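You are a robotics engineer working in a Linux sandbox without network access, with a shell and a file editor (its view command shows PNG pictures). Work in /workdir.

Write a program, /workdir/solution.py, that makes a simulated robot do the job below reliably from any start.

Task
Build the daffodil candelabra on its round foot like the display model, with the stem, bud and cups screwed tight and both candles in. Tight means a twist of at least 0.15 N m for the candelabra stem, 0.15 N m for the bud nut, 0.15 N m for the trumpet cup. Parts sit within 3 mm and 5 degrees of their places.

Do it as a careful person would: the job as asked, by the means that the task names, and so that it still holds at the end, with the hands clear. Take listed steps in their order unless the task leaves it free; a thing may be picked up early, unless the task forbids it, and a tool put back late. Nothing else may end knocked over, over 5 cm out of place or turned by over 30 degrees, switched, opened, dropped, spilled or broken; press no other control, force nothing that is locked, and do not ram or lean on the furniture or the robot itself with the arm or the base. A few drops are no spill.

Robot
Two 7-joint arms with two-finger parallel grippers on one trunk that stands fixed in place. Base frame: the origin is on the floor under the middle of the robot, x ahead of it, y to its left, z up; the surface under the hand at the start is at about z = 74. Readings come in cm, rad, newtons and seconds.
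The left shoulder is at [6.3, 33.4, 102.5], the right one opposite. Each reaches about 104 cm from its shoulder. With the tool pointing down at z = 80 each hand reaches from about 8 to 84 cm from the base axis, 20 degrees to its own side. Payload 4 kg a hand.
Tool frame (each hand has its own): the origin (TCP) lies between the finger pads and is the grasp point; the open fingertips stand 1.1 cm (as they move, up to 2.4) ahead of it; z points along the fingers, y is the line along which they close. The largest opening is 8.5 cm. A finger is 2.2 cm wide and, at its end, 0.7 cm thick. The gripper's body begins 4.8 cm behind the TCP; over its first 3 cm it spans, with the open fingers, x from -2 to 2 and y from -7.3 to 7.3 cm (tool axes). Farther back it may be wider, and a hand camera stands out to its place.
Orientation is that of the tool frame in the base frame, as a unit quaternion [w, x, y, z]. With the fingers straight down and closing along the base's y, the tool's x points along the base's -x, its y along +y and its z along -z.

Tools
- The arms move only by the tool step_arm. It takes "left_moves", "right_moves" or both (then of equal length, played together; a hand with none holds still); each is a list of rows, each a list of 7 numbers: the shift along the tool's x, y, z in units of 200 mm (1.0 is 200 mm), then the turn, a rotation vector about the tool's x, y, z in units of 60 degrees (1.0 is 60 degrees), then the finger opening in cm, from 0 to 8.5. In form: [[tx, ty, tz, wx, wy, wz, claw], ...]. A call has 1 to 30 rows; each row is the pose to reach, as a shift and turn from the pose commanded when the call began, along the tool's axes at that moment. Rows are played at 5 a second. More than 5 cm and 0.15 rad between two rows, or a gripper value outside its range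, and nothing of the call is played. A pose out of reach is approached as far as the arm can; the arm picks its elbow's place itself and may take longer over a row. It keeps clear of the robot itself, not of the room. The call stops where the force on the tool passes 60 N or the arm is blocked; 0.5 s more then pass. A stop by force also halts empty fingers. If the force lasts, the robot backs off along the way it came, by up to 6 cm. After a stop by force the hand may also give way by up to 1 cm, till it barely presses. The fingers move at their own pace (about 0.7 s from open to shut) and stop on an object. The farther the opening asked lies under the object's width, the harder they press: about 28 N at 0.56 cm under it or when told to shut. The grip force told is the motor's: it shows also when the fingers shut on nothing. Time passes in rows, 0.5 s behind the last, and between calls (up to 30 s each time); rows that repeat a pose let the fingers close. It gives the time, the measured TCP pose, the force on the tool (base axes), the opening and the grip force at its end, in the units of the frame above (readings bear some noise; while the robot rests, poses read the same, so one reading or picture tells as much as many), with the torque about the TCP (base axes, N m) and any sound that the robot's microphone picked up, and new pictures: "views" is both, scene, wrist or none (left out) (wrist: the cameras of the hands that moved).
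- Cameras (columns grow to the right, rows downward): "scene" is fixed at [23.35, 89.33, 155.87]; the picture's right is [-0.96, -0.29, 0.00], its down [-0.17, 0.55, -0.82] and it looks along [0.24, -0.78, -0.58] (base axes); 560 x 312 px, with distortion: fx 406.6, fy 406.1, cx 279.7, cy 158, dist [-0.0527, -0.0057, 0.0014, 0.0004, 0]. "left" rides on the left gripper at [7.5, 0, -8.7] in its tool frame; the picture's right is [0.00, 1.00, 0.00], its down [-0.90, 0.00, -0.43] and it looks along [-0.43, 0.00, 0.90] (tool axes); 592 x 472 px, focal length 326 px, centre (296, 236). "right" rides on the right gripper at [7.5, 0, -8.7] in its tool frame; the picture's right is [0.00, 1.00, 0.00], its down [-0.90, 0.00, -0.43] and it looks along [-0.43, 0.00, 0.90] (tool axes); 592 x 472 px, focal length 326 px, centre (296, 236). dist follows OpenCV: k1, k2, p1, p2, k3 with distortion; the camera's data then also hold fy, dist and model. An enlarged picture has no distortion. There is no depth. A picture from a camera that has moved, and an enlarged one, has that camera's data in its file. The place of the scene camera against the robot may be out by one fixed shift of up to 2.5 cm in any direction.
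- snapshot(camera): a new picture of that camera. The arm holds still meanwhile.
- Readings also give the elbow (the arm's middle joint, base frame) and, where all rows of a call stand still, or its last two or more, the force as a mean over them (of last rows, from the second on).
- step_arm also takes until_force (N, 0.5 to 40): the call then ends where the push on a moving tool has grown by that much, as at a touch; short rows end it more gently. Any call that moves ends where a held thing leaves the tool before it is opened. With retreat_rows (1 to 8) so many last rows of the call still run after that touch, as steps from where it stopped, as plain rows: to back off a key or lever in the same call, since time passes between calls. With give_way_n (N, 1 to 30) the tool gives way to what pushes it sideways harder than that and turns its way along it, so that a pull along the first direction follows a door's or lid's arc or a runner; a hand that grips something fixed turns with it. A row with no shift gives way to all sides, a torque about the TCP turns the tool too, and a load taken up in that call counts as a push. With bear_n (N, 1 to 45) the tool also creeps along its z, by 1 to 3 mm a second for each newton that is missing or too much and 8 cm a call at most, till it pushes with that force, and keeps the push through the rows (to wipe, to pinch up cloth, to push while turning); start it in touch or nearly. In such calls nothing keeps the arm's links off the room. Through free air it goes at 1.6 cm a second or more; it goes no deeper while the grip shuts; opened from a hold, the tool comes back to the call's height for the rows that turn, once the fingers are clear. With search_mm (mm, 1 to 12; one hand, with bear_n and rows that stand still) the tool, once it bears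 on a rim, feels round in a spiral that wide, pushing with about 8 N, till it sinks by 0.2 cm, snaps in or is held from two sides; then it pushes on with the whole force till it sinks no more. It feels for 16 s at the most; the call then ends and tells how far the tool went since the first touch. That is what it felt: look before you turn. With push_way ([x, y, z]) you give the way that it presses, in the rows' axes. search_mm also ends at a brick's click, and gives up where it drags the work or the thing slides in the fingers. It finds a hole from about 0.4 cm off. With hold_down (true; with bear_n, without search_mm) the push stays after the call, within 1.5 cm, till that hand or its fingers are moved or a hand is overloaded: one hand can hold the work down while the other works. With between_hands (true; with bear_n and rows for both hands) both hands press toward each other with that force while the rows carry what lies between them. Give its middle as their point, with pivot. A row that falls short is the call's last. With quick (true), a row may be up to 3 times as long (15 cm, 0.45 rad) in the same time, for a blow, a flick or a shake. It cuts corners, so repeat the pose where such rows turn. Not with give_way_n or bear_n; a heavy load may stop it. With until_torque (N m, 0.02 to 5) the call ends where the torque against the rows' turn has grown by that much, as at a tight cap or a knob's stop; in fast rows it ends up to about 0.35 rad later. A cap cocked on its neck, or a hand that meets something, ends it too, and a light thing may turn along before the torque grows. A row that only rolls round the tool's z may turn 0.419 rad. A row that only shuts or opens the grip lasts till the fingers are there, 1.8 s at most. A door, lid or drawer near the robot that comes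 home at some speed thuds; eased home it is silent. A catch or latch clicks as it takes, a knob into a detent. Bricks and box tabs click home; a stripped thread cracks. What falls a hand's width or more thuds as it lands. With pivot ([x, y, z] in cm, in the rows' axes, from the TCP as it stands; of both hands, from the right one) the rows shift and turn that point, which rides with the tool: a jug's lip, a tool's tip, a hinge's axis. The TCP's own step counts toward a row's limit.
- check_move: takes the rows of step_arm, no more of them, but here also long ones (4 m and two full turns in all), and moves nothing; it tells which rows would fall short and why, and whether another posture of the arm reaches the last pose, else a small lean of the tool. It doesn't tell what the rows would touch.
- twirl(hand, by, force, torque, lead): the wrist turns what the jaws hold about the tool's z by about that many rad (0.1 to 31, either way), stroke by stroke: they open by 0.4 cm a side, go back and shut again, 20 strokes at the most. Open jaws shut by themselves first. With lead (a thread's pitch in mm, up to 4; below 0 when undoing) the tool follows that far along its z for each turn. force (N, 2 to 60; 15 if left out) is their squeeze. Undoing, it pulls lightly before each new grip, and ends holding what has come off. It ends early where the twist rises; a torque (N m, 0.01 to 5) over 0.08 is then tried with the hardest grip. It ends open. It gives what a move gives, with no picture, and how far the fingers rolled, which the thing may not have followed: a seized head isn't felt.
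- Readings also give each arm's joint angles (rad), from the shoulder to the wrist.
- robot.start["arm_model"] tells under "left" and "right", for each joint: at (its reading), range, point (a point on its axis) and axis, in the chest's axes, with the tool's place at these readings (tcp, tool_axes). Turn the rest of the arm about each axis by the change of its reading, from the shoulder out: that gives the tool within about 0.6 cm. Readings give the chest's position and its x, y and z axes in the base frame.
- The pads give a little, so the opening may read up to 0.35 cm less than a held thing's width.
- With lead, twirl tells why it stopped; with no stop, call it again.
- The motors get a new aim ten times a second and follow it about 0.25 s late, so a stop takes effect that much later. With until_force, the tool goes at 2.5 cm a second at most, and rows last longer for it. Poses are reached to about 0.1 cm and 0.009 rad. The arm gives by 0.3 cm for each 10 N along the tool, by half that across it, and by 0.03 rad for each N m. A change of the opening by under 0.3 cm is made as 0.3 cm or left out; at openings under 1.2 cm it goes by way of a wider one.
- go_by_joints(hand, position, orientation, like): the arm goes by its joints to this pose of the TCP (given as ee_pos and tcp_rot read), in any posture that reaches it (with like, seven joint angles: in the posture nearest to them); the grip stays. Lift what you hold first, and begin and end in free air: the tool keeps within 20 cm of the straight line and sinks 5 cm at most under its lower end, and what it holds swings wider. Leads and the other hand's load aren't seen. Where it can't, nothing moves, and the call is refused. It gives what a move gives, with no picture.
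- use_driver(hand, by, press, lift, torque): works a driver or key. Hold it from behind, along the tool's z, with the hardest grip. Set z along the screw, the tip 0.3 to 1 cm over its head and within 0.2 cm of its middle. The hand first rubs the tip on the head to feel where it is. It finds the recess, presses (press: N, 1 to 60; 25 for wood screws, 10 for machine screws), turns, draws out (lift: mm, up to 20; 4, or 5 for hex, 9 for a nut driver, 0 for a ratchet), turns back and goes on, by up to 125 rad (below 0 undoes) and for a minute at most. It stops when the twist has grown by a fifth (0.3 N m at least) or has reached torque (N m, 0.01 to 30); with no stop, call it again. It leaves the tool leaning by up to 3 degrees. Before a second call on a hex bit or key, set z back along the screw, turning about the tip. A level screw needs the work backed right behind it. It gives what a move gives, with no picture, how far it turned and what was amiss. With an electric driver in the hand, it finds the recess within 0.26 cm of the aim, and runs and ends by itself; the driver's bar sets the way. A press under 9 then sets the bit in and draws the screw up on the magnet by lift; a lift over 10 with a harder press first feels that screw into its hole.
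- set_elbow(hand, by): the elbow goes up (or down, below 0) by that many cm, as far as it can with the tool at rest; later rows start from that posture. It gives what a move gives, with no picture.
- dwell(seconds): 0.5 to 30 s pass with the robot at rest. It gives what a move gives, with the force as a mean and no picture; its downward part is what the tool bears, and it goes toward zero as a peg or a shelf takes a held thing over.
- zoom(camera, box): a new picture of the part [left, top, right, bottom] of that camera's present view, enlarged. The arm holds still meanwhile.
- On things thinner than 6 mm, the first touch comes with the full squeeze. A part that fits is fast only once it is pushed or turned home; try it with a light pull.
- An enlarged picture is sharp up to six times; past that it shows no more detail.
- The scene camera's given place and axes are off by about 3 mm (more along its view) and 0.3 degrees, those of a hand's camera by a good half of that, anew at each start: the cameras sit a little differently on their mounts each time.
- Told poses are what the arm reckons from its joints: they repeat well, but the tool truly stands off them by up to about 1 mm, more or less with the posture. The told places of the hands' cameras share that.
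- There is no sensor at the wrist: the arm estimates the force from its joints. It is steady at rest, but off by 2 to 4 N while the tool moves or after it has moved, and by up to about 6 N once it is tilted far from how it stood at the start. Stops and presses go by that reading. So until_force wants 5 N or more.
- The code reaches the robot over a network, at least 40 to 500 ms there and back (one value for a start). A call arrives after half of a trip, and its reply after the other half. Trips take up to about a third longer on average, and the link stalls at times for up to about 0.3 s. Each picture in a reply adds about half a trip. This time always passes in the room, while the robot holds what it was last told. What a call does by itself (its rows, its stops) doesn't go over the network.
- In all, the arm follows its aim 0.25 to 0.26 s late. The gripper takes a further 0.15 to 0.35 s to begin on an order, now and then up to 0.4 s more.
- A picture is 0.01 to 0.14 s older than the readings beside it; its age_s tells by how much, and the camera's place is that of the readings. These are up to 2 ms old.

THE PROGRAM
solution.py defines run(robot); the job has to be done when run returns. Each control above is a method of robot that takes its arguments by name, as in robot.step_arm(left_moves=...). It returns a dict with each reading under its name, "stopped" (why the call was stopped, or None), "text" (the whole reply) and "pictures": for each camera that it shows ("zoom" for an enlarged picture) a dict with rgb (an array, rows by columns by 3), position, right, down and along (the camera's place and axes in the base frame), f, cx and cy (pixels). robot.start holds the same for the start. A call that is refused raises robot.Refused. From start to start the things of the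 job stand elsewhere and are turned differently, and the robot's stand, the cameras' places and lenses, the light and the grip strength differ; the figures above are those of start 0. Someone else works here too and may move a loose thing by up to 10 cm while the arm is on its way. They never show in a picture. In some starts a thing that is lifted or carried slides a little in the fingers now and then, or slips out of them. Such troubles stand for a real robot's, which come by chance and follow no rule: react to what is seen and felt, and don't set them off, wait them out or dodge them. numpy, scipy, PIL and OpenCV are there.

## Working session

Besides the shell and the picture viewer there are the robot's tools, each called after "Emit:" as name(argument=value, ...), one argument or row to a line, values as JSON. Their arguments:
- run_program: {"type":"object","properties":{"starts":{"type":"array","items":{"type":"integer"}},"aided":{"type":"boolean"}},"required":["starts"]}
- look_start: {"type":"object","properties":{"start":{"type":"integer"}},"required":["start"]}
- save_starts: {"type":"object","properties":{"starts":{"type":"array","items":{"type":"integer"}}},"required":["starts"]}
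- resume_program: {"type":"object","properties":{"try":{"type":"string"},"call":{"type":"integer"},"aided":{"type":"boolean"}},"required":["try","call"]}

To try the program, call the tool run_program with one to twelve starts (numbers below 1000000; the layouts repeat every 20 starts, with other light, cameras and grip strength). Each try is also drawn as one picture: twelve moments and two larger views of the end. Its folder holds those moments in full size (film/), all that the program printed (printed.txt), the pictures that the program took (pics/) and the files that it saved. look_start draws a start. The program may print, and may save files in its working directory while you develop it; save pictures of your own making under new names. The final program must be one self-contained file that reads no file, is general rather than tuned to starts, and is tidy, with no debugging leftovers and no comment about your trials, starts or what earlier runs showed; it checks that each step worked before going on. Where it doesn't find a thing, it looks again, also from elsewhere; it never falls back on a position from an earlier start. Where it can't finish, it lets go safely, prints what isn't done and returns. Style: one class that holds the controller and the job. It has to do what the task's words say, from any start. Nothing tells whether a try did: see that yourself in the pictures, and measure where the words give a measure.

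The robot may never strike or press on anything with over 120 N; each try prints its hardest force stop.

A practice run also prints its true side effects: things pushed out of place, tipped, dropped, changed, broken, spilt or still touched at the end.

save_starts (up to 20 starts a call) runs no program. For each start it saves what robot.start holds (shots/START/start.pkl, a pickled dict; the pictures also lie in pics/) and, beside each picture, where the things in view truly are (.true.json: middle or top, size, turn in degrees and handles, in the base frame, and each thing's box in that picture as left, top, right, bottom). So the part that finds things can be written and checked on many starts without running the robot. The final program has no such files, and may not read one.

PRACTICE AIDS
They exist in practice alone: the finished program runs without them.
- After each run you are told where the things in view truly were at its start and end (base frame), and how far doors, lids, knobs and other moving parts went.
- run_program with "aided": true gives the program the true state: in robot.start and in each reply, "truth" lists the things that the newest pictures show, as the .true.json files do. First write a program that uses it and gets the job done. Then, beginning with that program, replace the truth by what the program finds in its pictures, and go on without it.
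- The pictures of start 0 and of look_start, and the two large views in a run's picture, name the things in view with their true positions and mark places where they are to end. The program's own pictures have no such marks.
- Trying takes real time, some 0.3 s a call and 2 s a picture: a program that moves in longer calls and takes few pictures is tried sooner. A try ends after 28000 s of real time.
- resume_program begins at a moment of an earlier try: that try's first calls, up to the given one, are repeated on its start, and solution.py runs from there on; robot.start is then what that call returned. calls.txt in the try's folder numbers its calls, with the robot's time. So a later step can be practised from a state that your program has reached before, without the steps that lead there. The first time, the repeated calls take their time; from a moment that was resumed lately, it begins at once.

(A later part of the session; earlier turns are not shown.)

```bash
cd /workdir; ls; ls src dev runs; wc -l src/* dev/*; cat src/10_geometry.py
```

```text
dev
pics
runs
shots
solution.py
src
start0
view
dev:
base0.py
e1.py
fake.py
job_aided.py
mont.py
rect.py
summ.py

runs:
002_start3
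003_start10
004_start3
005_start3
006_start10
006_start11
006_start12

src:
10_geometry.py
20_parts.py
50_control.py
  194 src/10_geometry.py
   80 src/20_parts.py
  285 src/50_control.py
   92 dev/base0.py
   23 dev/e1.py
   45 dev/fake.py
  212 dev/job_aided.py
   15 dev/mont.py
   37 dev/rect.py
   12 dev/summ.py
  995 total
"""Build the daffodil candelabra on its foot. Lengths in cm, angles in rad."""
from types import SimpleNamespace

import cv2
import numpy as np
from scipy.spatial.transform import Rotation

TABLE = 74.0
HANDS = ("left", "right")
SIDE = {"left": 1, "right": -1}
OTHER = {"left": "right", "right": "left"}
UP = np.array([0.0, 0.0, 1.0])
FINGERS_DOWN = np.diag([-1.0, 1.0, -1.0])
WIDE_OPEN = 8.5


# ---------------------------------------------------------------- poses

def unit(v):
    return v / np.maximum(np.linalg.norm(v, axis=-1, keepdims=True), 1e-9)


def wrap(angle, period=2 * np.pi):
    return (angle + period / 2) % period - period / 2


def level(angle):
    return np.array([np.cos(angle), np.sin(angle), 0.0])


def bearing(v):
    return float(np.arctan2(v[1], v[0]))


def turn(rotvec):
    return cv2.Rodrigues(np.array(rotvec, float))[0]


def rotvec_of(axes):
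    return Rotation.from_matrix(axes).as_rotvec()


def pose(position=(0, 0, 0), axes=None):
    out = np.eye(4)
    out[:3, 3] = position
    if axes is not None:
        out[:3, :3] = axes
    return out


def upright(position, yaw=0.0):
    return pose(position, turn(yaw * UP))


def inverse(frame):
    return pose(-frame[:3, :3].T @ frame[:3, 3], frame[:3, :3].T)


def place(frame, points):
    return np.asarray(points, float) @ frame[:3, :3].T + frame[:3, 3]


def shifted(frame, shift):
    return pose(frame[:3, 3] + shift, frame[:3, :3])


def swing(a, b):
    """The shortest rotation vector that takes direction a to direction b."""
    axis = np.cross(a, b)
    return unit(axis) * np.arctan2(np.linalg.norm(axis), a @ b)


def tilt_of(frame):
    return float(np.arccos(np.clip(frame[2, 2], -1, 1)))


def tool_pose(position, yaw, lean=(0, 0, 0)):
    """Fingers down, turned by yaw, then leaned by a level rotation vector."""
    return pose(position, turn(lean) @ turn(yaw * UP) @ FINGERS_DOWN)


def yaw_and_lean(tool):
    lean = swing(-UP, tool[:3, 2])
    return bearing(turn(-lean) @ -tool[:3, 0]), lean


# ---------------------------------------------------------------- the arms

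WRIST_LENGTH = 31.0
ARM_REACH = 72.0


def arm_chain(start, hand):
    model = start["arm_model"][hand]
    chest = pose(start["chest position"], np.array(start["chest axes"]).T)
    return SimpleNamespace(
        side=SIDE[hand], at=np.array(model["at"]), limits=np.array(model["range"]),
        points=place(chest, model["point"]), axes=unit(np.array(model["axis"]) @ chest[:3, :3].T),
        tool=chest @ pose(model["tcp"], np.array(model["tool_axes"]).T))


def forward(chain, joints):
    """The tool's pose and each joint's point and axis."""
    axes, shift, points, ways = np.eye(3), np.zeros(3), [], []
    for point, axis, angle in zip(chain.points, chain.axes, joints - chain.at):
        points.append(axes @ point + shift)
        ways.append(axes @ axis)
        axes = axes @ turn(axis * angle)
        shift = points[-1] - axes @ point
    return pose(shift, axes) @ chain.tool, np.array(points), np.array(ways)


def to_wrist(chain, tool):
    """From the shoulder to the wrist's middle."""
    return tool[:3, 3] - WRIST_LENGTH * tool[:3, 2] - chain.points[1]


def wrist_roll(chain, tool):
    """Roughly the last joint's angle with the elbow up; clockwise from above is positive."""
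    return wrap(bearing(to_wrist(chain, tool)) + np.pi - yaw_and_lean(tool)[0])


def elbow_up_joints(chain, tool):
    """Joint angles that reach a pose with the elbow up and room to spare, or None."""
    wrist = to_wrist(chain, tool)
    if not 30 < np.linalg.norm(wrist) < ARM_REACH:
        return None
    joints = np.array([-chain.side * bearing(wrist), 0.6, 0, 1.3, 0, 1.2,
                       chain.side * wrist_roll(chain, tool)])
    free = [0, 1, 3, 4, 5, 6]
    for _ in range(20):
        now, points, ways = forward(chain, joints)
        error = np.r_[(tool[:3, 3] - now[:3, 3]) / 30, rotvec_of(tool[:3, :3] @ now[:3, :3].T)]
        if np.linalg.norm(error) < 5e-3:
            joints = wrap(joints)
            inside = np.all((joints > chain.limits[:, 0] + 0.15) & (joints < chain.limits[:, 1] - 0.15))
            return joints if inside and joints[5] > 0.3 else None
        jacobian = np.c_[np.cross(ways, now[:3, 3] - points) / 30, ways].T[:, free]
        step = np.linalg.solve(jacobian.T @ jacobian + 1e-3 * np.eye(6), jacobian.T @ error)
        joints[free] += step * min(1, 0.6 / np.abs(step).max())
    return None


def fingertip(opening):
    """How far the fingertips stand ahead of the TCP."""
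    return 2.43 - 5.7 * (1 - np.sqrt(1 - ((opening / 2 - 0.55) / 5.7) ** 2))


def hand_boxes(opening):
    """The hand in the tool frame, as rows of low corner, high corner and rounding."""
    half, tip = opening / 2, fingertip(opening)
    finger = np.array([[-1.1, half, tip - 3.75, 1.1, half + 0.7, tip, 0],
                       [-1.1, half + 0.6, tip - 3.75, 1.1, half + 1.3, tip - 0.6, 0],
                       [-1.5, half, tip - 5.2, 1.5, half + 3.6, tip - 3.75, 0],
                       [-1.9, 0.6 * half, tip - 6.8, 1.9, 5.3 + 0.52 * half, tip - 5.2, 0]])
    mirrored = finger[:, [0, 4, 2, 3, 1, 5, 6]] * [1, -1, 1, 1, -1, 1, 1]
    spread = 6.4 + 0.12 * opening
    body = [[-2.0, -spread, -9.5, 2.0, spread, -4.7, 0],
            [0, 0, -22, 0, 0, -11.5, 3.9],
            [0, 0, -33, 0, 0, -26, 5.0],
            [3.7, -1.6, -11.8, 9.9, 1.6, -7.9, 0],
            [3.5, -4.7, -16, 8.0, 4.7, -13.4, 0],
            [-5.5, -1.7, -12, -3.5, 1.7, -7.9, 0]]
    return np.vstack([finger, mirrored, body])


def box_corners(boxes):
    picks = [[x, y, z] for x in (0, 3) for y in (1, 4) for z in (2, 5)]
    return boxes[:, picks]


def clearance(tool, boxes, points):
    """The least distance from a hand's boxes to the table and to the points."""
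    heights = place(tool, box_corners(boxes))[..., 2] - boxes[:, 6:] - TABLE
    local = place(inverse(tool), points)
    local = local[(np.abs(local[:, :2]).max(1) < 16) & (local[:, 2] < boxes[:, 5].max() + 6)]
    if not len(local):
        return min(heights.min(), 6.0)
    outside = np.maximum(boxes[:, None, :3] - local, local - boxes[:, None, 3:6])
    gaps = np.linalg.norm(np.maximum(outside, 0), axis=2) + np.minimum(outside.max(2), 0) - boxes[:, 6:]
    return min(heights.min(), gaps.min(), 6.0)


def box_points(low, high, spacing=1.0):
    """Points on the faces of a box."""
    ticks = [np.linspace(a, b, max(2, int((b - a) / spacing) + 2)) for a, b in zip(low, high)]
    grid = np.stack(np.meshgrid(*ticks, indexing="ij"), -1).reshape(-1, 3)
    return grid[np.any((grid == low) | (grid == high), axis=1)]


def hand_points(opening):
    return np.vstack([box_points(box[:3] - 0.85 * box[6], box[3:6] + 0.85 * box[6], 1.6)
                      for box in hand_boxes(opening)])
```

```bash
cd /workdir; cat src/20_parts.py; cat src/50_control.py
```

```text
# ---------------------------------------------------------------- the parts
# A part's frame lies in the middle of its underside, z up along its axis, x along its length.
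# Its shape is made of turned bodies (outlines of radius and height, from below, round the
# outside, to the top) and of tubes (chains of x, y, z and radius).

def turned(outline, at=(0, 0, 0)):
    return SimpleNamespace(outline=np.array(outline, float), at=np.array(at, float))


def stud(radius, base, top):
    return [(radius, base), (radius, top - 0.12), (radius - 0.12, top), (0, top)]


def both_ways(chain):
    chain = np.array(chain, float)
    return [chain, chain * [-1, 1, 1, 1]]


ARM_SPAN = 8.0
ARM_END = [(0, 0.4), (0.45, 0.4), (1.1, 1.4), (1.1, 2.1)] + stud(0.3, 2.1, 3.4)
ARM_TUBE = [(1.5, 0, 0.75, 0.45), (2.5, 0, 0.5, 0.45), (3.3, 0, 0.05, 0.45), (4.2, 0, -0.65, 0.45),
            (5.0, 0, -1.1, 0.45), (5.9, 0, -1.25, 0.45), (6.8, 0, -1.0, 0.45), (7.5, 0, -0.4, 0.45),
            (7.9, 0, 0.4, 0.45)]
LEAF = [(1.5, 0, 0.8, 0.3), (2.3, 0, 1.2, 0.5), (3.0, 0, 2.0, 0.65), (3.6, 0, 3.0, 0.65),
        (4.3, 0, 3.7, 0.5), (5.0, 0, 3.95, 0.3), (5.6, 0, 4.1, 0.1)]

SHAPES = {
    "foot": SimpleNamespace(tubes=[], bodies=[turned(
        [(0, 0), (5.55, 0), (5.55, 0.25), (5.0, 0.65), (2.5, 1.55), (1.6, 2.25)] + stud(0.4, 2.25, 4.7))]),
    "collar": SimpleNamespace(tubes=both_ways(LEAF), bodies=[turned(
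        [(0.44, 0), (1.5, 0), (1.5, 1.5), (0.44, 1.5), (0.44, 0)])]),
    "stem": SimpleNamespace(tubes=[], bodies=[turned(
        [(0, 0), (1.15, 0), (1.15, 1.1), (0.95, 1.7), (0.95, 3.6), (1.25, 4.4), (0.95, 5.2), (0.95, 7.8),
         (1.15, 8.5)] + stud(0.4, 8.5, 10.8))]),
    "arm": SimpleNamespace(tubes=both_ways(ARM_TUBE), bodies=[
        turned([(0.44, 0), (1.25, 0), (1.25, 1.5), (0.44, 1.5), (0.44, 0)]),
        turned(ARM_END, (ARM_SPAN, 0, 0)), turned(ARM_END, (-ARM_SPAN, 0, 0))]),
    "bud": SimpleNamespace(tubes=[], bodies=[turned(
        [(0, 0), (1.15, 0), (1.15, 1.2), (1.3, 2.0), (0.9, 3.4), (0.05, 4.2), (0, 4.2)])]),
    "petals": SimpleNamespace(tubes=[], bodies=[turned(
        [(0.34, 0), (2.0, 0), (2.9, 0.5), (2.9, 0.75), (1.4, 0.35), (1.35, 0.45), (0.34, 0.45), (0.34, 0)])]),
    "cup": SimpleNamespace(tubes=[], bodies=[turned(
        [(0, 0), (1.25, 0), (1.25, 1.0), (1.5, 1.5), (1.5, 3.1), (1.83, 3.8), (1.65, 3.8), (1.1, 3.1),
         (1.1, 1.45), (0, 1.45)])]),
    "candle": SimpleNamespace(tubes=[], bodies=[turned(
        [(0, 0), (1.05, 0), (1.05, 8.8), (0.3, 10.0), (0, 10.0)])]),
}

# How a part is gripped: the height on its axis, its width there, how far the fingertips reach
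# past that point, and the period of the closing direction round the axis (None: any direction).
GRIPS = {
    "foot": SimpleNamespace(height=3.7, width=0.8, bite=1.0, period=None),
    "collar": SimpleNamespace(height=0.85, width=3.0, bite=0.6, period=np.pi),
    "stem": SimpleNamespace(height=8.2, width=2.3, bite=1.4, period=None),
    "arm": SimpleNamespace(height=0.8, width=2.5, bite=0.8, period=np.pi),
    "bud": SimpleNamespace(height=2.0, width=2.6, bite=1.0, period=None),
    "petals": SimpleNamespace(height=0.4, width=5.4, bite=0.8, period=np.pi / 3),
    "cup": SimpleNamespace(height=2.8, width=3.4, bite=1.0, period=None),
    "candle": SimpleNamespace(height=7.8, width=2.1, bite=1.4, period=None),
}


def shape_points(kind, spacing=0.6):
    """Points all over a part's surface."""
    clouds = []
    for body in SHAPES[kind].bodies:
        for a, b in zip(body.outline[:-1], body.outline[1:]):
            for radius, height in np.linspace(a, b, int(np.linalg.norm(b - a) / spacing) + 2)[1:]:
                angles = np.linspace(0, 2 * np.pi, int(2 * np.pi * radius / spacing) + 1, endpoint=False)
                clouds.append(body.at + np.c_[radius * np.cos(angles), radius * np.sin(angles),
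                                              np.full_like(angles, height)])
    for chain in SHAPES[kind].tubes:
        for way in np.vstack([np.eye(3), -np.eye(3)]):
            clouds.append(chain[:, :3] + chain[:, 3:] * way)
    return np.vstack(clouds)


CLOUDS = {kind: shape_points(kind) for kind in SHAPES}


# ---------------------------------------------------------------- the robot and the job

# The hand camera in the tool frame: columns are the picture's right, its down and the view.
CAMERA = pose((7.54, 0.03, -8.74), np.array([[0, -0.9023, -0.4311], [1, 0, 0], [0, -0.4311, 0.9023]]))


class CandelabraBuilder:
    def __init__(self, robot):
        self.robot = robot
        self.state = robot.start
        self.chains = {hand: arm_chain(robot.start, hand) for hand in HANDS}
        self.claw = {hand: WIDE_OPEN for hand in HANDS}
        self.held = {hand: None for hand in HANDS}
        self.mount = {hand: CAMERA for hand in HANDS}
        self.parts = []
        self.fixtures = np.zeros((0, 3))

    # ------------------------------------------------------------ moving

    def call(self, control, **arguments):
        reply = getattr(self.robot, control)(**arguments)
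        if "left_ee_pos" in reply:
            self.state = reply
        return reply

    def tool(self, hand):
        w, x, y, z = self.state[hand + "_tcp_rot"]
        return pose(self.state[hand + "_ee_pos"], Rotation.from_quat([x, y, z, w]).as_matrix())

    def opening(self, hand):
        return self.state[hand + "_gripper_width"]

    def roll(self, hand):
        return SIDE[hand] * self.state[hand + "_joint angles"][6]

    def play(self, hand, poses, **options):
        """Go through the poses, one a row. Gives the reason for a stop, or None."""
        for first in range(0, len(poses), 30):
            back, rows, last = inverse(self.tool(hand)), [], np.zeros(3)
            for goal in poses[first:first + 30]:
                step = back @ goal
                rotvec = rotvec_of(step[:3, :3])
                if rotvec @ last < 0 and np.linalg.norm(last) > 2:
                    rotvec -= 2 * np.pi * unit(rotvec)
                last = rotvec
                rows.append([*map(float, step[:3, 3] / 20), *map(float, rotvec * 3 / np.pi), self.claw[hand]])
            stopped = self.call("step_arm", **{hand + "_moves": rows}, **options)["stopped"]
            if stopped:
                return stopped
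        return None

    def line(self, hand, goal, stride=3.0, **options):
        start = self.tool(hand)
        shift, rotvec = goal[:3, 3] - start[:3, 3], rotvec_of(goal[:3, :3] @ start[:3, :3].T)
        count = int(max(np.linalg.norm(shift) / stride, np.linalg.norm(rotvec) / 0.12)) + 1
        return self.play(hand, [pose(start[:3, 3] + share * shift, turn(share * rotvec) @ start[:3, :3])
                                for share in np.arange(1, count + 1) / count], **options)

    def settle(self, hand, goal, tries=3):
        """Take out what the last move fell short by."""
        for _ in range(tries):
            error = inverse(self.tool(hand)) @ goal
            if np.linalg.norm(error[:3, 3]) < 0.03 and np.linalg.norm(rotvec_of(error[:3, :3])) < 0.005:
                return
            self.line(hand, goal)

    def set_claw(self, hand, opening):
        self.claw[hand] = float(np.clip(opening, 0, WIDE_OPEN))
        self.call("step_arm", **{hand + "_moves": [[0, 0, 0, 0, 0, 0, self.claw[hand]]]})

    def obstacles(self, hand, without=()):
        other = OTHER[hand]
        clouds = [self.fixtures, place(self.tool(other), hand_points(self.opening(other)))]
        clouds += [place(part.frame, CLOUDS[part.kind]) for part in self.parts
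                   if part.frame is not None and part is not self.held[hand]
                   and not any(part is skipped for skipped in without)]
        return np.vstack(clouds)

    def loaded_boxes(self, hand):
        """The hand's boxes, with one round what it holds."""
        part = self.held[hand]
        if part is None:
            return hand_boxes(self.claw[hand])
        cloud = place(part.in_hand, CLOUDS[part.kind])
        return np.vstack([hand_boxes(self.opening(hand)), [*cloud.min(0), *cloud.max(0), 0]])

    def route(self, hand, goal):
        """Poses from here to the goal: straight if there is room, else over what is in the way."""
        chain, ends = self.chains[hand], []
        joints = elbow_up_joints(chain, goal)
        last_roll = wrist_roll(chain, goal) if joints is None else chain.side * joints[6]
        for tool, roll in ((self.tool(hand), self.roll(hand)), (goal, last_roll)):
            yaw, lean = yaw_and_lean(tool)
            about = bearing(to_wrist(chain, tool)) + np.pi - roll
            ends.append(np.r_[tool[:3, 3], about + wrap(yaw - about), lean])
        boxes, points = self.loaded_boxes(hand), self.obstacles(hand)
        stride = 3.0 if self.held[hand] else 4.2
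        end_gaps = [clearance(tool, boxes, points) for tool in (self.tool(hand), goal)]
        best = (-np.inf, None)
        for rise in (None, 0, 3, 6, 10, 14, 19, 25, 32):
            corners = list(ends)
            if rise is not None:
                top = max(ends[0][2], ends[1][2]) + rise
                corners[1:1] = [np.r_[end[:2], top, end[3:]] for end in ends]
            stations = [corners[0]]
            for a, b in zip(corners[:-1], corners[1:]):
                angle = abs(b[3] - a[3]) + np.linalg.norm(b[4:] - a[4:])
                count = int(np.ceil(max(np.linalg.norm(b[:3] - a[:3]) / stride, angle / 0.14)))
                stations += list(np.linspace(a, b, count + 1)[1:])
            poses = [self.within_reach(hand, tool_pose(s[:3], s[3], s[4:])) for s in stations]
            checks = poses[1:] + [pose((a[:3, 3] + b[:3, 3]) / 2, b[:3, :3]) for a, b in zip(poses, poses[1:])]
            spare = np.inf
            for tool in checks:
                wanted = min([2.0] + [gap + 0.3 * np.linalg.norm(tool[:2, 3] - end[:2]) - 0.2
                                      for gap, end in zip(end_gaps, ends)])
                spare = min(spare, clearance(tool, boxes, points) - wanted)
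                if spare <= best[0]:
                    break
            if spare > best[0]:
                best = (spare, poses[1:])
            if spare >= 0:
                break
        return best[1]

    def within_reach(self, hand, tool):
        wrist = to_wrist(self.chains[hand], tool)
        spread = np.linalg.norm(wrist[:2])
        excess = spread - np.sqrt(max(ARM_REACH ** 2 - wrist[2] ** 2, 1))
        return shifted(tool, -max(excess, 0) * np.r_[wrist[:2], 0] / spread)

    def travel(self, hand, goal, **options):
        return self.play(hand, self.route(hand, goal), **options)

    def park(self, hand):
        self.claw[hand] = WIDE_OPEN if self.tool(hand)[2, 3] > TABLE + 28 else self.claw[hand]
        self.travel(hand, tool_pose((32, SIDE[hand] * 42, TABLE + 30), np.pi + SIDE[hand] * 0.5))

    def effort(self, hand, tool):
        """How awkward a pose is for the arm; infinite if it is out of reach."""
        chain = self.chains[hand]
        joints = elbow_up_joints(chain, tool)
        if joints is None:
            return np.inf
        stretch = max(0, np.linalg.norm(to_wrist(chain, tool)) - 64) / 8
        return stretch + 0.15 * abs(joints[6]) + 1.5 * max(0, abs(joints[6]) - 2.0)

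    # ------------------------------------------------------------ looking

    def picture(self, hand, centre=None, radius=None):
        """A picture by a hand's camera; enlarged to a ball round the centre if one is given."""
        if centre is None:
            return self.as_view(hand, self.call("snapshot", camera=hand)["pictures"][hand])
        lens = self.robot.start["pictures"][hand]
        height, width = lens["rgb"].shape[:2]
        x, y, z = place(inverse(self.tool(hand) @ self.mount[hand]), centre)
        half = np.clip(lens["f"] * radius * np.linalg.norm([x, y, z]) / z ** 2, height / 12, height / 2 - 1)
        wide = half * width / height
        column = np.clip(lens["cx"] + lens["f"] * x / z, wide, width - wide)
        row = np.clip(lens["cy"] + lens["f"] * y / z, half, height - half)
        box = [float(edge) for edge in (column - wide, row - half, column + wide, row + half)]
        return self.as_view(hand, self.call("zoom", camera=hand, box=box)["pictures"]["zoom"])

    def as_view(self, hand, picture):
        told = pose(picture["position"], np.c_[picture["right"], picture["down"], picture["along"]])
        tool = told @ inverse(CAMERA)
        return SimpleNamespace(rgb=picture["rgb"], f=picture["f"], centre=np.array([picture["cx"], picture["cy"]]),
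                               tool=tool, frame=tool @ self.mount[hand], opening=self.opening(hand))

    def viewpoints(self, hand, centre, yaw=None):
        """Two tool poses, side by side, from which the camera sees a point from close by."""
        boxes, points = self.loaded_boxes(hand), self.obstacles(hand)
        if yaw is None:
            yaw = yaw_and_lean(self.tool(hand))[0]
        options = [(abs(extra) * 0.5 + abs(ahead - 5.5) * 0.06 + (height - 17) * 0.1 + lean * 3,
                    yaw + extra, ahead, height, lean)
                   for extra in np.radians(np.arange(-180, 180, 20)) for ahead in (2.0, 5.5, 9.0)
                   for height in (17, 20, 24, 29, 36) for lean in (0, 0.3, 0.6)]
        best = (np.inf, None)
        for cost, angle, ahead, height, lean in sorted(options):
            if cost >= best[0]:
                break
            tools = []
            for aside in (6.5, -6.5):
                axes = tool_pose((0, 0, 0), angle, -lean * level(angle + np.pi / 2))[:3, :3]
                tools.append(pose(centre - axes @ (CAMERA[:3, 3] + (-ahead, aside, height)), axes))
            if all(clearance(tool, boxes, points) > 1.8 for tool in tools):
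                cost += max(self.effort(hand, tool) for tool in tools)
                if cost < best[0]:
                    best = (cost, tools)
        if best[1] is None:
            return None
        return sorted(best[1], key=lambda tool: np.linalg.norm(tool[:3, 3] - self.tool(hand)[:3, 3]))

    # ------------------------------------------------------------ planning grips

    def grips(self, part):
        """Tool poses in the part's frame that grip it, each with a cost."""
        grip, lying = GRIPS[part.kind], tilt_of(part.frame) > 0.6
        if grip.period:
            yaws = np.arange(0, 2 * np.pi - 0.1, grip.period)
        elif lying:
            yaws = bearing(part.frame[2, :2]) + np.array([0, np.pi])
        else:
            yaws = np.radians(np.arange(0, 360, 15))
        options = []
        for yaw in yaws:
            for lean in np.radians([0, 12, 24, 35, 45, 55, 65, 78, 90, -12, -24, -35, -45, -55, -65, -78, -90]):
                axes = turn(yaw * UP) @ FINGERS_DOWN @ turn([0, lean, 0])
                way = part.frame[:3, :3] @ axes
                if way[2, 2] > -0.45:
                    continue
                for cost, bite, aside in ((0, grip.bite, 0), (0.4, 0.7, 0.3), (0.8, 0.45, 0.45)):
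                    offset = (aside * np.sign(way[2, 0]), 0, bite - fingertip(grip.width))
                    options.append((cost + 3 * abs(lean) + 3 * (1 + way[2, 2]),
                                    pose(grip.height * UP + axes @ offset, axes)))
        return sorted(options, key=lambda option: option[0])

    def plan_pick(self, part, seats):
        """The hand, grip and opening that take the part and can bring it to one of the seats."""
        width, best = GRIPS[part.kind].width, (np.inf, None)
        own = place(part.frame, CLOUDS[part.kind])
        points = {hand: self.obstacles(hand, [part]) for hand in HANDS}
        for cost, grip in self.grips(part):
            if cost >= best[0]:
                break
            tool = part.frame @ grip
            for hand in HANDS:
                total = cost + self.effort(hand, tool) + max(0, -SIDE[hand] * tool[1, 3]) / 25
                if total >= best[0]:
                    continue
                for play in (1.8, 1.0):
                    boxes = hand_boxes(width + play)
                    gap = min(clearance(tool @ pose((0, 0, -back)), boxes, points[hand]) + 0.1 * back
                              for back in (0, 2, 4.5))
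                    if gap > 0.5:
                        break
                gap = min(gap, clearance(tool, hand_boxes(width), points[hand]))
                if gap < 0.12 or clearance(tool, boxes[[2, 3, 6, 7, 8, 9, 11, 13]], own) < 0.3:
                    continue
                total += 2 * max(0, 0.8 - gap)
                if total < best[0]:
                    total += self.plan_put(hand, part, inverse(grip), seats, best[0] - total)[0]
                if total < best[0]:
                    best = (total, (hand, grip, width + play))
        return best[1]

    def plan_put(self, hand, part, in_hand, seats, limit=np.inf):
        """The cost and the seat, of those given, that suits a part which sits so in the hand."""
        boxes = hand_boxes(GRIPS[part.kind].width + 1.2)
        points, best = self.obstacles(hand, [part]), (limit, None)
        for seat in seats:
            tool = seat @ inverse(in_hand)
            cost = max(self.effort(hand, tool), self.effort(hand, shifted(tool, 4 * UP)))
            if cost >= best[0]:
                continue
            gap = min(clearance(tool, boxes, points), clearance(tool @ pose((0, 0, -4)), boxes, points))
            cost += 0.7 * max(0, 2.0 - gap)
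            if gap > 0.1 and cost < best[0]:
                best = (cost, seat)
        return best if best[1] is not None else (np.inf, None)

    def plan_hold(self, hand, foot, busy):
        """Where a hand can press on the foot's slope while the other sweeps through the busy points."""
        boxes, best = hand_boxes(0), (np.inf, None)
        points = np.vstack([self.obstacles(hand, [foot]), busy])
        for angle in np.radians(np.arange(0, 360, 12)):
            for lean in np.radians([44, 50, 56, 62]):
                outward = level(angle)
                axes = tool_pose((0, 0, 0), angle, lean * level(angle + np.pi / 2))[:3, :3]
                touch = foot.frame[:3, 3] + 3.9 * outward + 1.05 * UP
                tool = pose(touch - axes @ (-1.1, 0, fingertip(0)), axes)
                cost = self.effort(hand, tool)
                if cost >= best[0]:
                    continue
                gap = min(clearance(shifted(tool, back * outward + lift * UP), boxes[2:4], points)
                          for back, lift in ((0, 0), (0, 1)))
                gap = min([gap] + [clearance(shifted(tool, back * outward + lift * UP), boxes[8:], points)
                                   for back, lift in ((0, 0), (0, 1), (3, 2.5), (6, 4))])
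                tips = clearance(shifted(tool, UP), boxes[[0, 1, 4, 5, 6, 7]], points)
                cost += max(0, 3 - gap) + max(0, 1.5 - tips)
                if min(gap, tips) > 0.6 and cost < best[0]:
                    best = (cost, (tool, outward))
        return best
```

```bash
cd /workdir; cat dev/job_aided.py; cat dev/fake.py
```

```text
    # ---- aided job
    def truth(self, part):
        names={'foot':'candelabra foot','collar':'leaf collar','stem':'candelabra stem','arm':'candelabra arm','bud':'bud nut','petals':'petal ring','cup':'trumpet cup','candle':'lilac candle'}
        c=[t for t in self.state.get('truth',[]) if t['name']==names[part.kind]]
        if not c: return None
        ref=place(part.frame,(0,0,2)) if part.frame is not None else None
        return min(c,key=lambda t:np.linalg.norm(np.array(t['centre'])-ref))
    def frame_of(self,kind,t,views=None):
        H={'foot':2.35,'collar':2.1,'stem':5.4,'arm':0.85,'bud':2.1,'petals':.4,'cup':1.9,'candle':5}[kind]
        c=np.array(t['centre'],float)
        if t['tilt']<40: return upright(c-H*UP,np.radians(t['yaw']))
        az=0
        if views:
            pts=[]
            for v in views:
                im=cv2.cvtColor(v.rgb,cv2.COLOR_RGB2HSV)
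                m=((im[...,0]>35)&(im[...,0]<80)&(im[...,1]>70)) if kind=='bud' else ((im[...,0]>14)&(im[...,0]<30)&(im[...,1]>170))
                r,cc=np.nonzero(m[::3,::3]); d=np.c_[(cc*3+.5-v.centre[0])/v.f,(r*3+.5-v.centre[1])/v.f,np.ones(len(r))]@v.frame[:3,:3].T
                X=v.frame[:3,3]+d*((c[2]-v.frame[2,3])/d[:,2])[:,None]; X=X[np.linalg.norm(X-c,axis=1)<2.8]; pts.append(X[:,:2])
            X=np.vstack(pts); X=X-X.mean(0); w,V=np.linalg.eigh(X.T@X); a=V[:,1]
            sk=((X@a)*(X@V[:,0])**2).mean()
            if (sk>0)==(kind=='bud'): a=-a
            az=bearing(a)
        R=turn(az*UP)@turn([0,np.radians(t['tilt']),0])
        return pose(c-R[:,2]*H,R)
    def locate(self,hand,part,at=None,radius=None,yaw=None,tag='loc'):
        centre=place(part.frame,at if at is not None else CLOUDS[part.kind].mean(0)*[0,0,1])
        radius=radius or {'foot':6.5,'collar':6,'stem':5,'arm':9,'bud':3.5,'petals':4,'cup':3.5,'candle':5}[part.kind]
        vp=self.viewpoints(hand,centre,yaw); views=[]
        if vp is None: raise RuntimeError('no viewpoint')
        for k,tool in enumerate(vp):
            s=self.travel(hand,tool)
            if s: self.log('STOP',s); 
            if s and self.held[hand]: return False
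            self.tag=f'{tag}_{part.kind}'
            if k==0 and tag=='loc':
                self.picture(hand); t=self.truth(part)
                if t and np.linalg.norm(np.array(t['centre'])[:2]-centre[:2])>2.5:
                    self.log('MOVED',part.kind,centre,t); part.frame=self.frame_of(part.kind,t); return self.locate(hand,part,at,radius,yaw,tag)
            views.append(self.picture(hand,centre,radius))
        t=self.truth(part); self.log('located',part.kind,t and (t['centre'],t['yaw'],t['tilt']))
        if t: part.frame=self.frame_of(part.kind,t,views)
        return True
    def seats(self,kind,seat):
        per=GRIPS[kind].period or np.pi/9
        return [seat@upright((0,0,0),a) for a in np.arange(0,2*np.pi-.01,per)]
    def pick(self,part,seat):
        for attempt in range(3):
            plan=self.plan_pick(part,self.seats(part.kind,seat))
            if plan is None: raise RuntimeError('no grasp for '+part.kind)
            hand=plan[0]
            if self.tool(OTHER[hand])[1,3]*SIDE[hand]>-38: self.park(OTHER[hand])
            if self.tool(hand)[2,3]>100: self.claw[hand]=WIDE_OPEN
            self.locate(hand,part,yaw=yaw_and_lean(part.frame@plan[1])[0])
            plan=self.plan_pick(part,self.seats(part.kind,seat))
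            if plan is None: raise RuntimeError('no grasp for '+part.kind)
            if plan[0]!=hand: self.park(hand)
            hand,grip,opening=plan
            tool=part.frame@grip; self.claw[hand]=opening
            self.log('pick',part.kind,hand,np.degrees(yaw_and_lean(tool)[0]).round(),np.degrees(tilt_of(tool@pose((0,0,0),FINGERS_DOWN))).round())
            self.travel(hand,tool@pose((0,0,-4.5)))
            s=self.line(hand,tool,stride=1.0,until_force=12); self.settle(hand,tool,1); self.st(hand,'at grip')
            if s: self.log('STOP',s)
            self.set_claw(hand,0); self.st(hand,'gripped')
            if abs(self.opening(hand)-GRIPS[part.kind].width)>.7:
                self.set_claw(hand,opening); self.line(hand,tool@pose((0,0,-5))); continue
            self.held[hand]=part; part.in_hand=inverse(self.tool(hand))@part.frame
            s=self.line(hand,shifted(self.tool(hand),3.5*UP),stride=.8); self.st(hand,'lifted')
            if s: self.lost(hand,part,s); continue
            return hand
        raise RuntimeError('pick failed')
    def lost(self,hand,part,s):
        self.log('LOST',part.kind,s,self.state['text'].split('chest axes')[-1][:300]); self.held[hand]=None; self.set_claw(hand,8.5)
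        part.frame=self.tool(hand)@part.in_hand
        self.tag='lost'; self.picture(hand); self.call('dwell',seconds=2); self.call('snapshot',camera='scene'); t=self.truth(part); self.log('after loss',t)
        if t is None: raise RuntimeError('gone')
        part.frame=self.frame_of(part.kind,t); part.frame[2,3]=max(part.frame[2,3],74)
        if t['tilt']>40 and part.kind not in('bud','cup'): 
            self.locate(hand,part); raise RuntimeError('odd pose')
    def fit(self,part,base,at,tip,stop):
        for attempt in range(3):
            seat=base.frame@pose(at)
            if part.kind=='collar': seat=upright(seat[:3,3],0)
            if part.kind=='arm': seat=upright(seat[:3,3],bearing(self.get('collar').frame[:3,0]))
            hand=self.pick(part,seat)
            cost,s2=self.plan_put(hand,part,part.in_hand,self.seats(part.kind,seat))
            rel=inverse(upright(seat[:3,3]))@s2
            if not self.locate(hand,base,at=np.add(at,(0,0,tip/2)),radius=6.5 if base.kind=='foot' else 3.2,yaw=yaw_and_lean(s2@inverse(part.in_hand))[0],tag='target'):
                self.lost(hand,part,''); continue
            seat=upright(place(base.frame,at))@rel
            s=self.travel(hand,shifted(seat,(tip+1.5)*UP)@inverse(part.in_hand))
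            if s: self.lost(hand,part,s); continue
            self.tag='held_'+part.kind; part.frame=self.tool(hand)@part.in_hand
            self.picture(hand,place(part.frame,CLOUDS[part.kind].mean(0)*[0,0,1]),{'collar':4,'stem':4.5,'arm':5,'candle':4.5,'petals':3.6}.get(part.kind,3))
            t=self.truth(part); 
            if t:
                f=self.frame_of(part.kind,t); d=f[:3,3]-part.frame[:3,3]; self.log('in hand off',d.round(2),'tilt',t['tilt'],'yaw',t['yaw'])
                if np.linalg.norm(d)>.15 and t['tilt']<4: part.in_hand=inverse(self.tool(hand))@shifted(part.frame,d)
            hover=shifted(seat,(tip+.25)*UP)@inverse(part.in_hand)
            self.line(hand,hover,stride=.5); self.st(hand,'hover'); self.settle(hand,hover); self.st(hand,'settled'); self.log('  err',(self.tool(hand)[:3,3]-hover[:3,3]).round(2))
            self.tag='hover_'+part.kind; self.picture(hand,seat[:3,3]+tip*UP,3)
            s=self.line(hand,shifted(self.tool(hand),-(tip+.25-stop+.1)*UP),stride=.12,until_force=6); self.st(hand,'in')
            h=(self.tool(hand)@part.in_hand)[2,3]-seat[2,3]; self.log('  height over seat',round(h,2))
            if h>tip-.25:
                way=self.tool(hand)[:3,:3].T@-UP
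                self.call('step_arm',**{hand+'_moves':[[0,0,0,0,0,0,0]]*3},bear_n=8,search_mm=4,push_way=[float(x) for x in way]); self.st(hand,'search'); self.log(self.state['text'].split('chest axes')[-1][:400])
                h=(self.tool(hand)@part.in_hand)[2,3]-seat[2,3]; self.log('  height over seat',round(h,2))
            self.set_claw(hand,GRIPS[part.kind].width+1.2); self.held[hand]=None; part.frame=shifted(seat,stop*UP)
            self.tag='released_'+part.kind; self.picture(hand,place(part.frame,CLOUDS[part.kind].mean(0)*[0,0,1]),4); self.log('released',self.truth(part))
            if part.kind in('stem','bud','cup'): self.screw(hand,part,base); part.frame=seat
            self.line(hand,self.tool(hand)@pose((0,0,-5)))
            self.locate(hand,part,tag='done')
            if abs(part.frame[2,3]-seat[2,3])>.3: raise RuntimeError('not seated '+part.kind)
            return
        raise RuntimeError('fit failed')
    def screw(self,hand,part,base):
        grip=GRIPS[part.kind]; other=OTHER[hand]; chain=self.chains[hand]
        p=part.frame[:3,3]+(grip.height+fingertip(grip.width)-grip.bite)*UP
        opening=grip.width+.9
        centre=bearing(p-chain.points[1])+np.pi
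        pts=self.obstacles(hand,[part]); boxes=hand_boxes(opening); opts=[]
        for mid in np.radians([0,30,-30,60,-60,90,-90]):
            tools=[tool_pose(p,centre-mid+a) for a in np.linspace(-1.3,1.3,7)]
            gap=min(clearance(t,boxes,pts) for t in tools)
            busy=np.vstack([place(t,hand_points(opening)) for t in tools]); busy=busy[busy[:,2]<p[2]+17]
            c,hold=self.plan_hold(other,self.get('foot'),busy)
            opts.append((c+abs(mid)*.3+2*max(0,1.5-gap),mid,hold,gap))
            if opts[-1][0]<1.2: break
        c,mid,hold,gap=min(opts,key=lambda o:o[0]); self.log('hold plan',[(round(o[0],1),round(o[3],1)) for o in opts])
        first=tool_pose(p,centre-mid+1.3)
        if tilt_of(self.tool(hand)@pose((0,0,0),FINGERS_DOWN))>.05:
            self.line(hand,self.tool(hand)@pose((0,0,-5))); self.travel(hand,shifted(first,4*UP)); self.line(hand,first,stride=1.5)
        else:
            self.line(hand,tool_pose(p,yaw_and_lean(self.tool(hand))[0]))
            self.spin(hand,(-1.3+mid)-wrist_roll(chain,self.tool(hand)),0,opening)
        self.settle(hand,first); self.st(hand,'twirl start')
        tool,outward=hold; self.claw[other]=0.0
        s=self.travel(other,shifted(tool,6*outward+4*UP)); self.st(other,'prehold')
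        s=self.line(other,shifted(tool,.6*UP),stride=1.5); self.st(other,'hold near'); self.log(' err',(self.tool(other)[:3,3]-tool[:3,3]).round(2),np.degrees(bearing(outward)).round(),np.degrees(tilt_of(tool@pose((0,0,0),FINGERS_DOWN))).round())
        way=self.tool(other)[:3,:3].T@-UP
        self.call('step_arm',**{other+'_moves':[[0,0,0,0,0,0,0]]*8},bear_n=22,hold_down=True,push_way=[float(x) for x in way]); self.st(other,'holding'); self.log(' err',(self.tool(other)[:3,3]-tool[:3,3]).round(2))
        def tr():
            self.call('zoom',camera=hand,box=[150,120,450,360]); self.log('   ',[(t['name'][-6:],t['centre'],t['yaw']) for t in self.state['truth'] if t['name'] in('candelabra foot','leaf collar','candelabra stem','candelabra arm') and np.linalg.norm(np.array(t['centre'][:2])-p[:2])<10],(self.truth(part) or {}).get('centre'),(self.truth(part) or {}).get('yaw'))
        tr(); total=0
        for k in range(10):
            self.set_claw(hand,0); y0=yaw_and_lean(self.tool(hand))[0]
            s=self.spin(hand,2.6,.05,0,until_torque=.2); a=(y0-yaw_and_lean(self.tool(hand))[0]+.5)%(2*np.pi)-.5; total+=a; self.st(hand,f'stroke {a:.2f} {total:.2f}')
            if s or k in(0,4): tr()
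            self.set_claw(hand,opening)
            self.spin(hand,-a,0,opening)
            if s and total>12: break
        self.set_claw(hand,0)
        s=self.spin(hand,.5,0,0,rate=.02,until_torque=.3); self.st(hand,'slow'); tr()
        self.call('twirl',hand=hand,by=.8,torque=.3,lead=1.0); self.st(hand,'twirl'); self.log(self.state['text'].split('chest axes')[-1][60:400].split('truth')[0]); self.claw[hand]=opening; tr(); self.st(other,'holder')
        self.line(other,shifted(tool,1.0*UP),stride=1); self.line(other,shifted(tool,6*outward+4*UP)); self.park(other)
    def spin(self,hand,angle,dz,claw,rate=.4,**o):
        n=int(abs(angle)/rate)+1; self.claw[hand]=float(claw)
        return self.call('step_arm',**{hand+'_moves':[[0,0,dz*i/n/20,0,0,float(angle*i/n*3/np.pi),float(claw)] for i in range(1,n+1)]},**o)['stopped']
    def get(self,kind,k=0): return [p for p in self.parts if p.kind==kind][k]
    def log(self,*a):
        with open('log.txt','a') as f: print(f'[{self.state["t"]}]',*a,file=f)
    def st(self,h,tag):
        r=self.state; self.log(tag,h[0],'p',r[h+'_ee_pos'],'F',r[h+'_force'],'Tz',r[h+'_torque'][2],'w',r[h+'_gripper_width'],'g',r[h+'_grasp_force'],'q3',r[h+'_joint angles'][2],'q7',r[h+'_joint angles'][6],(r['stopped'] or '')[8:70])
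    def job(self):
        names={'candelabra foot':'foot','leaf collar':'collar','candelabra stem':'stem','candelabra arm':'arm','bud nut':'bud','petal ring':'petals','trumpet cup':'cup','lilac candle':'candle'}
        seen={}
        def note():
            for t in self.state['truth']: seen[(t['name'],round(t['centre'][0]/2),round(t['centre'][1]/2))]=t
        note()
        self.fixtures=box_points(np.array([66,-30,74.]),np.array([70,40,106.]),2)
        def sv(hand,y):
            tool=tool_pose((47,SIDE[hand]*y,113),SIDE[hand]*np.pi/2); self.travel(hand,tool); self.st(hand,'survey'); self.tag='survey'; self.picture(hand); note()
        def cal(hand):
            for side in(1,-1):
                self.tag='finger'; self.picture(hand,place(self.tool(hand),(0,side*4.8,-.8)),2.4)
        sv('right',38); sv('left',12); cal('left'); sv('left',42); sv('right',8); cal('right'); self.park('right')
        fx=[]
        for t in seen.values():
            if t['name'] in names:
                k=names[t['name']]; f=self.frame_of(k,t)
                if not any(p.kind==k and np.linalg.norm(p.frame[:3,3]-f[:3,3])<1.5 for p in self.parts): self.parts.append(SimpleNamespace(kind=k,frame=f,in_hand=None))
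            else:
                f=upright((*t['centre'][:2],74),np.radians(t['yaw'])); sx,sy,sz=t['size']
                if t['name']=='parts board':
                    fx.append(place(f,box_points(np.array([-sx/2,-sy/2,1.39]),np.array([sx/2,sy/2,1.4]),1.0)))
                elif t['name']=='candle block': fx.append(place(f,box_points(np.array([-sx/2,-sy/2,0]),np.array([sx/2,sy/2,sz]),1.0)))
                elif t['name']=='finished display model':
                    fx.append(place(f,box_points(np.array([-13,-6.5,0]),np.array([13,6.5,5]),1.5))); fx.append(place(f,box_points(np.array([-11.2,-3,5]),np.array([11.2,3,32]),1.5)))
        self.fixtures=np.vstack(fx)
        foot,collar,stem,arm,bud=[self.get(k) for k in('foot','collar','stem','arm','bud')]
        self.locate('left',foot)
        self.fit(collar,foot,(0,0,2.25),2.45,0)
        self.fit(stem,foot,(0,0,3.8),.9,.38)
        self.fit(arm,stem,(0,0,8.5),2.3,0)
        self.fit(bud,stem,(0,0,10.0),.8,.38)
        for k,x in enumerate((8,-8)): self.fit(self.get('petals',k),arm,(x,0,2.1),1.3,0)
        for k,x in enumerate((8,-8)): self.fit(self.get('cup',k),arm,(x,0,2.55),.85,.3)
        for k in(0,1): self.fit(self.get('candle',k),self.get('cup',k),(0,0,1.45),2.35,0)
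        for h in HANDS: self.park(h)

_pic=CandelabraBuilder.picture
def _picture(self,hand,centre=None,radius=None):
    import pickle
    v=_pic(self,hand,centre,radius); self.n=getattr(self,'n',0)+1
    d=dict(vars(v)); d['rgb']=cv2.imencode('.png',v.rgb)[1]; d.update(hand=hand,truth=self.state.get('truth'),aim=centre,parts=[(p.kind,p.frame,p.in_hand if p is self.held[hand] else None) for p in self.parts],t=self.state['t'])
    pickle.dump(d,open(f'v{self.n:03d}_{self.tag}.pkl','wb')); return v
CandelabraBuilder.picture=_picture
def run(robot):
    import traceback
    b=CandelabraBuilder(robot)
    try: b.job(); print('done')
    except Exception as e: b.log(traceback.format_exc()); print('FAILED',repr(e))
"""kinematic stand-in for dry runs of the aided job"""
import sys,json,pickle,time,os; sys.path.insert(0,'/workdir')
import numpy as np, solution as S
class Fake:
    class Refused(Exception): pass
    def __init__(s,n):
        s.start=pickle.load(open(f'/workdir/shots/{n}/start.pkl','rb')); tr={}
        for c in('scene','left','right'):
            for t in json.load(open(f'/workdir/shots/{n}/pics/000_{c}.true.json'))['things']: tr[(t['name'],tuple(t['centre']))]=t
        s.start['truth']=list(tr.values()); s.s=dict(s.start); s.b=None
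    def ret(s):
        s.s['stopped']=None; s.s['text']='chest axes'; s.s['truth']=[t for t in s.start['truth']] if s.b is None or not s.b.parts else []
        return dict(s.s)
    def step_arm(s,left_moves=None,right_moves=None,**k):
        for h,rows in(('left',left_moves),('right',right_moves)):
            if not rows: continue
            assert len(rows)<=30
            last=np.eye(4)
            for r in rows:
                T=S.pose(np.array(r[:3])*20,S.turn(np.array(r[3:6])*np.pi/3)); D=S.inverse(last)@T; last=T; w=S.rotvec_of(D[:3,:3])
                assert np.linalg.norm(D[:3,3])<=5 and (np.linalg.norm(w)<=.15 or (np.linalg.norm(w[:2])<1e-6 and abs(w[2])<.419)),(D[:3,3],w)
            t=s.b.tool(h)@T; x,y,z,w=S.Rotation.from_matrix(t[:3,:3]).as_quat(); s.s[h+'_ee_pos']=list(t[:3,3].round(2)); s.s[h+'_tcp_rot']=[w,x,y,z]
            q=S.elbow_up_joints(s.b.chains[h],t); s.s[h+'_joint angles']=list(q.round(2)) if q is not None else [0]*6+[S.SIDE[h]*S.wrist_roll(s.b.chains[h],t)]
            s.s[h+'_gripper_width']=r[6]
            if r[6]==0:
                ps=[p for p in s.b.parts if p is s.b.held[h] or np.linalg.norm(S.place(p.frame,(0,0,S.GRIPS[p.kind].height))-t[:3,3])<2.2]
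                if ps: s.s[h+'_gripper_width']=S.GRIPS[ps[-1].kind].width
            s.s['t']=round(s.s['t']+len(rows)/5+.7,1)
        return s.ret()
    def pic(s,camera):
        p=dict(s.start['pictures'][camera])
        if camera!='scene':
            c=s.b.tool(camera)@S.CAMERA; p.update(position=c[:3,3],right=c[:3,0],down=c[:3,1],along=c[:3,2],rgb=p['rgb'][:8,:8])
        r=s.ret(); r['pictures']={camera:p,'zoom':p}; return r
    def snapshot(s,camera): return s.pic(camera)
    def zoom(s,camera,box): return s.pic(camera)
    def twirl(s,**k): return s.ret()
    def dwell(s,**k): return s.ret()
if __name__=='__main__':
    os.makedirs('/tmp/fk',exist_ok=True); os.chdir('/tmp/fk')
    for n in map(int,sys.argv[1:]):
        os.system('rm -f *'); f=Fake(n); b=S.CandelabraBuilder(f); f.b=b; t=time.time()
        try: b.job(); print(n,'ok',f.s['t'],round(time.time()-t))
        except RuntimeError as e: print(n,'FAIL',e,f.s['t'])
        os.system("grep -E 'pick|hold plan' log.txt | cut -c1-150")
```

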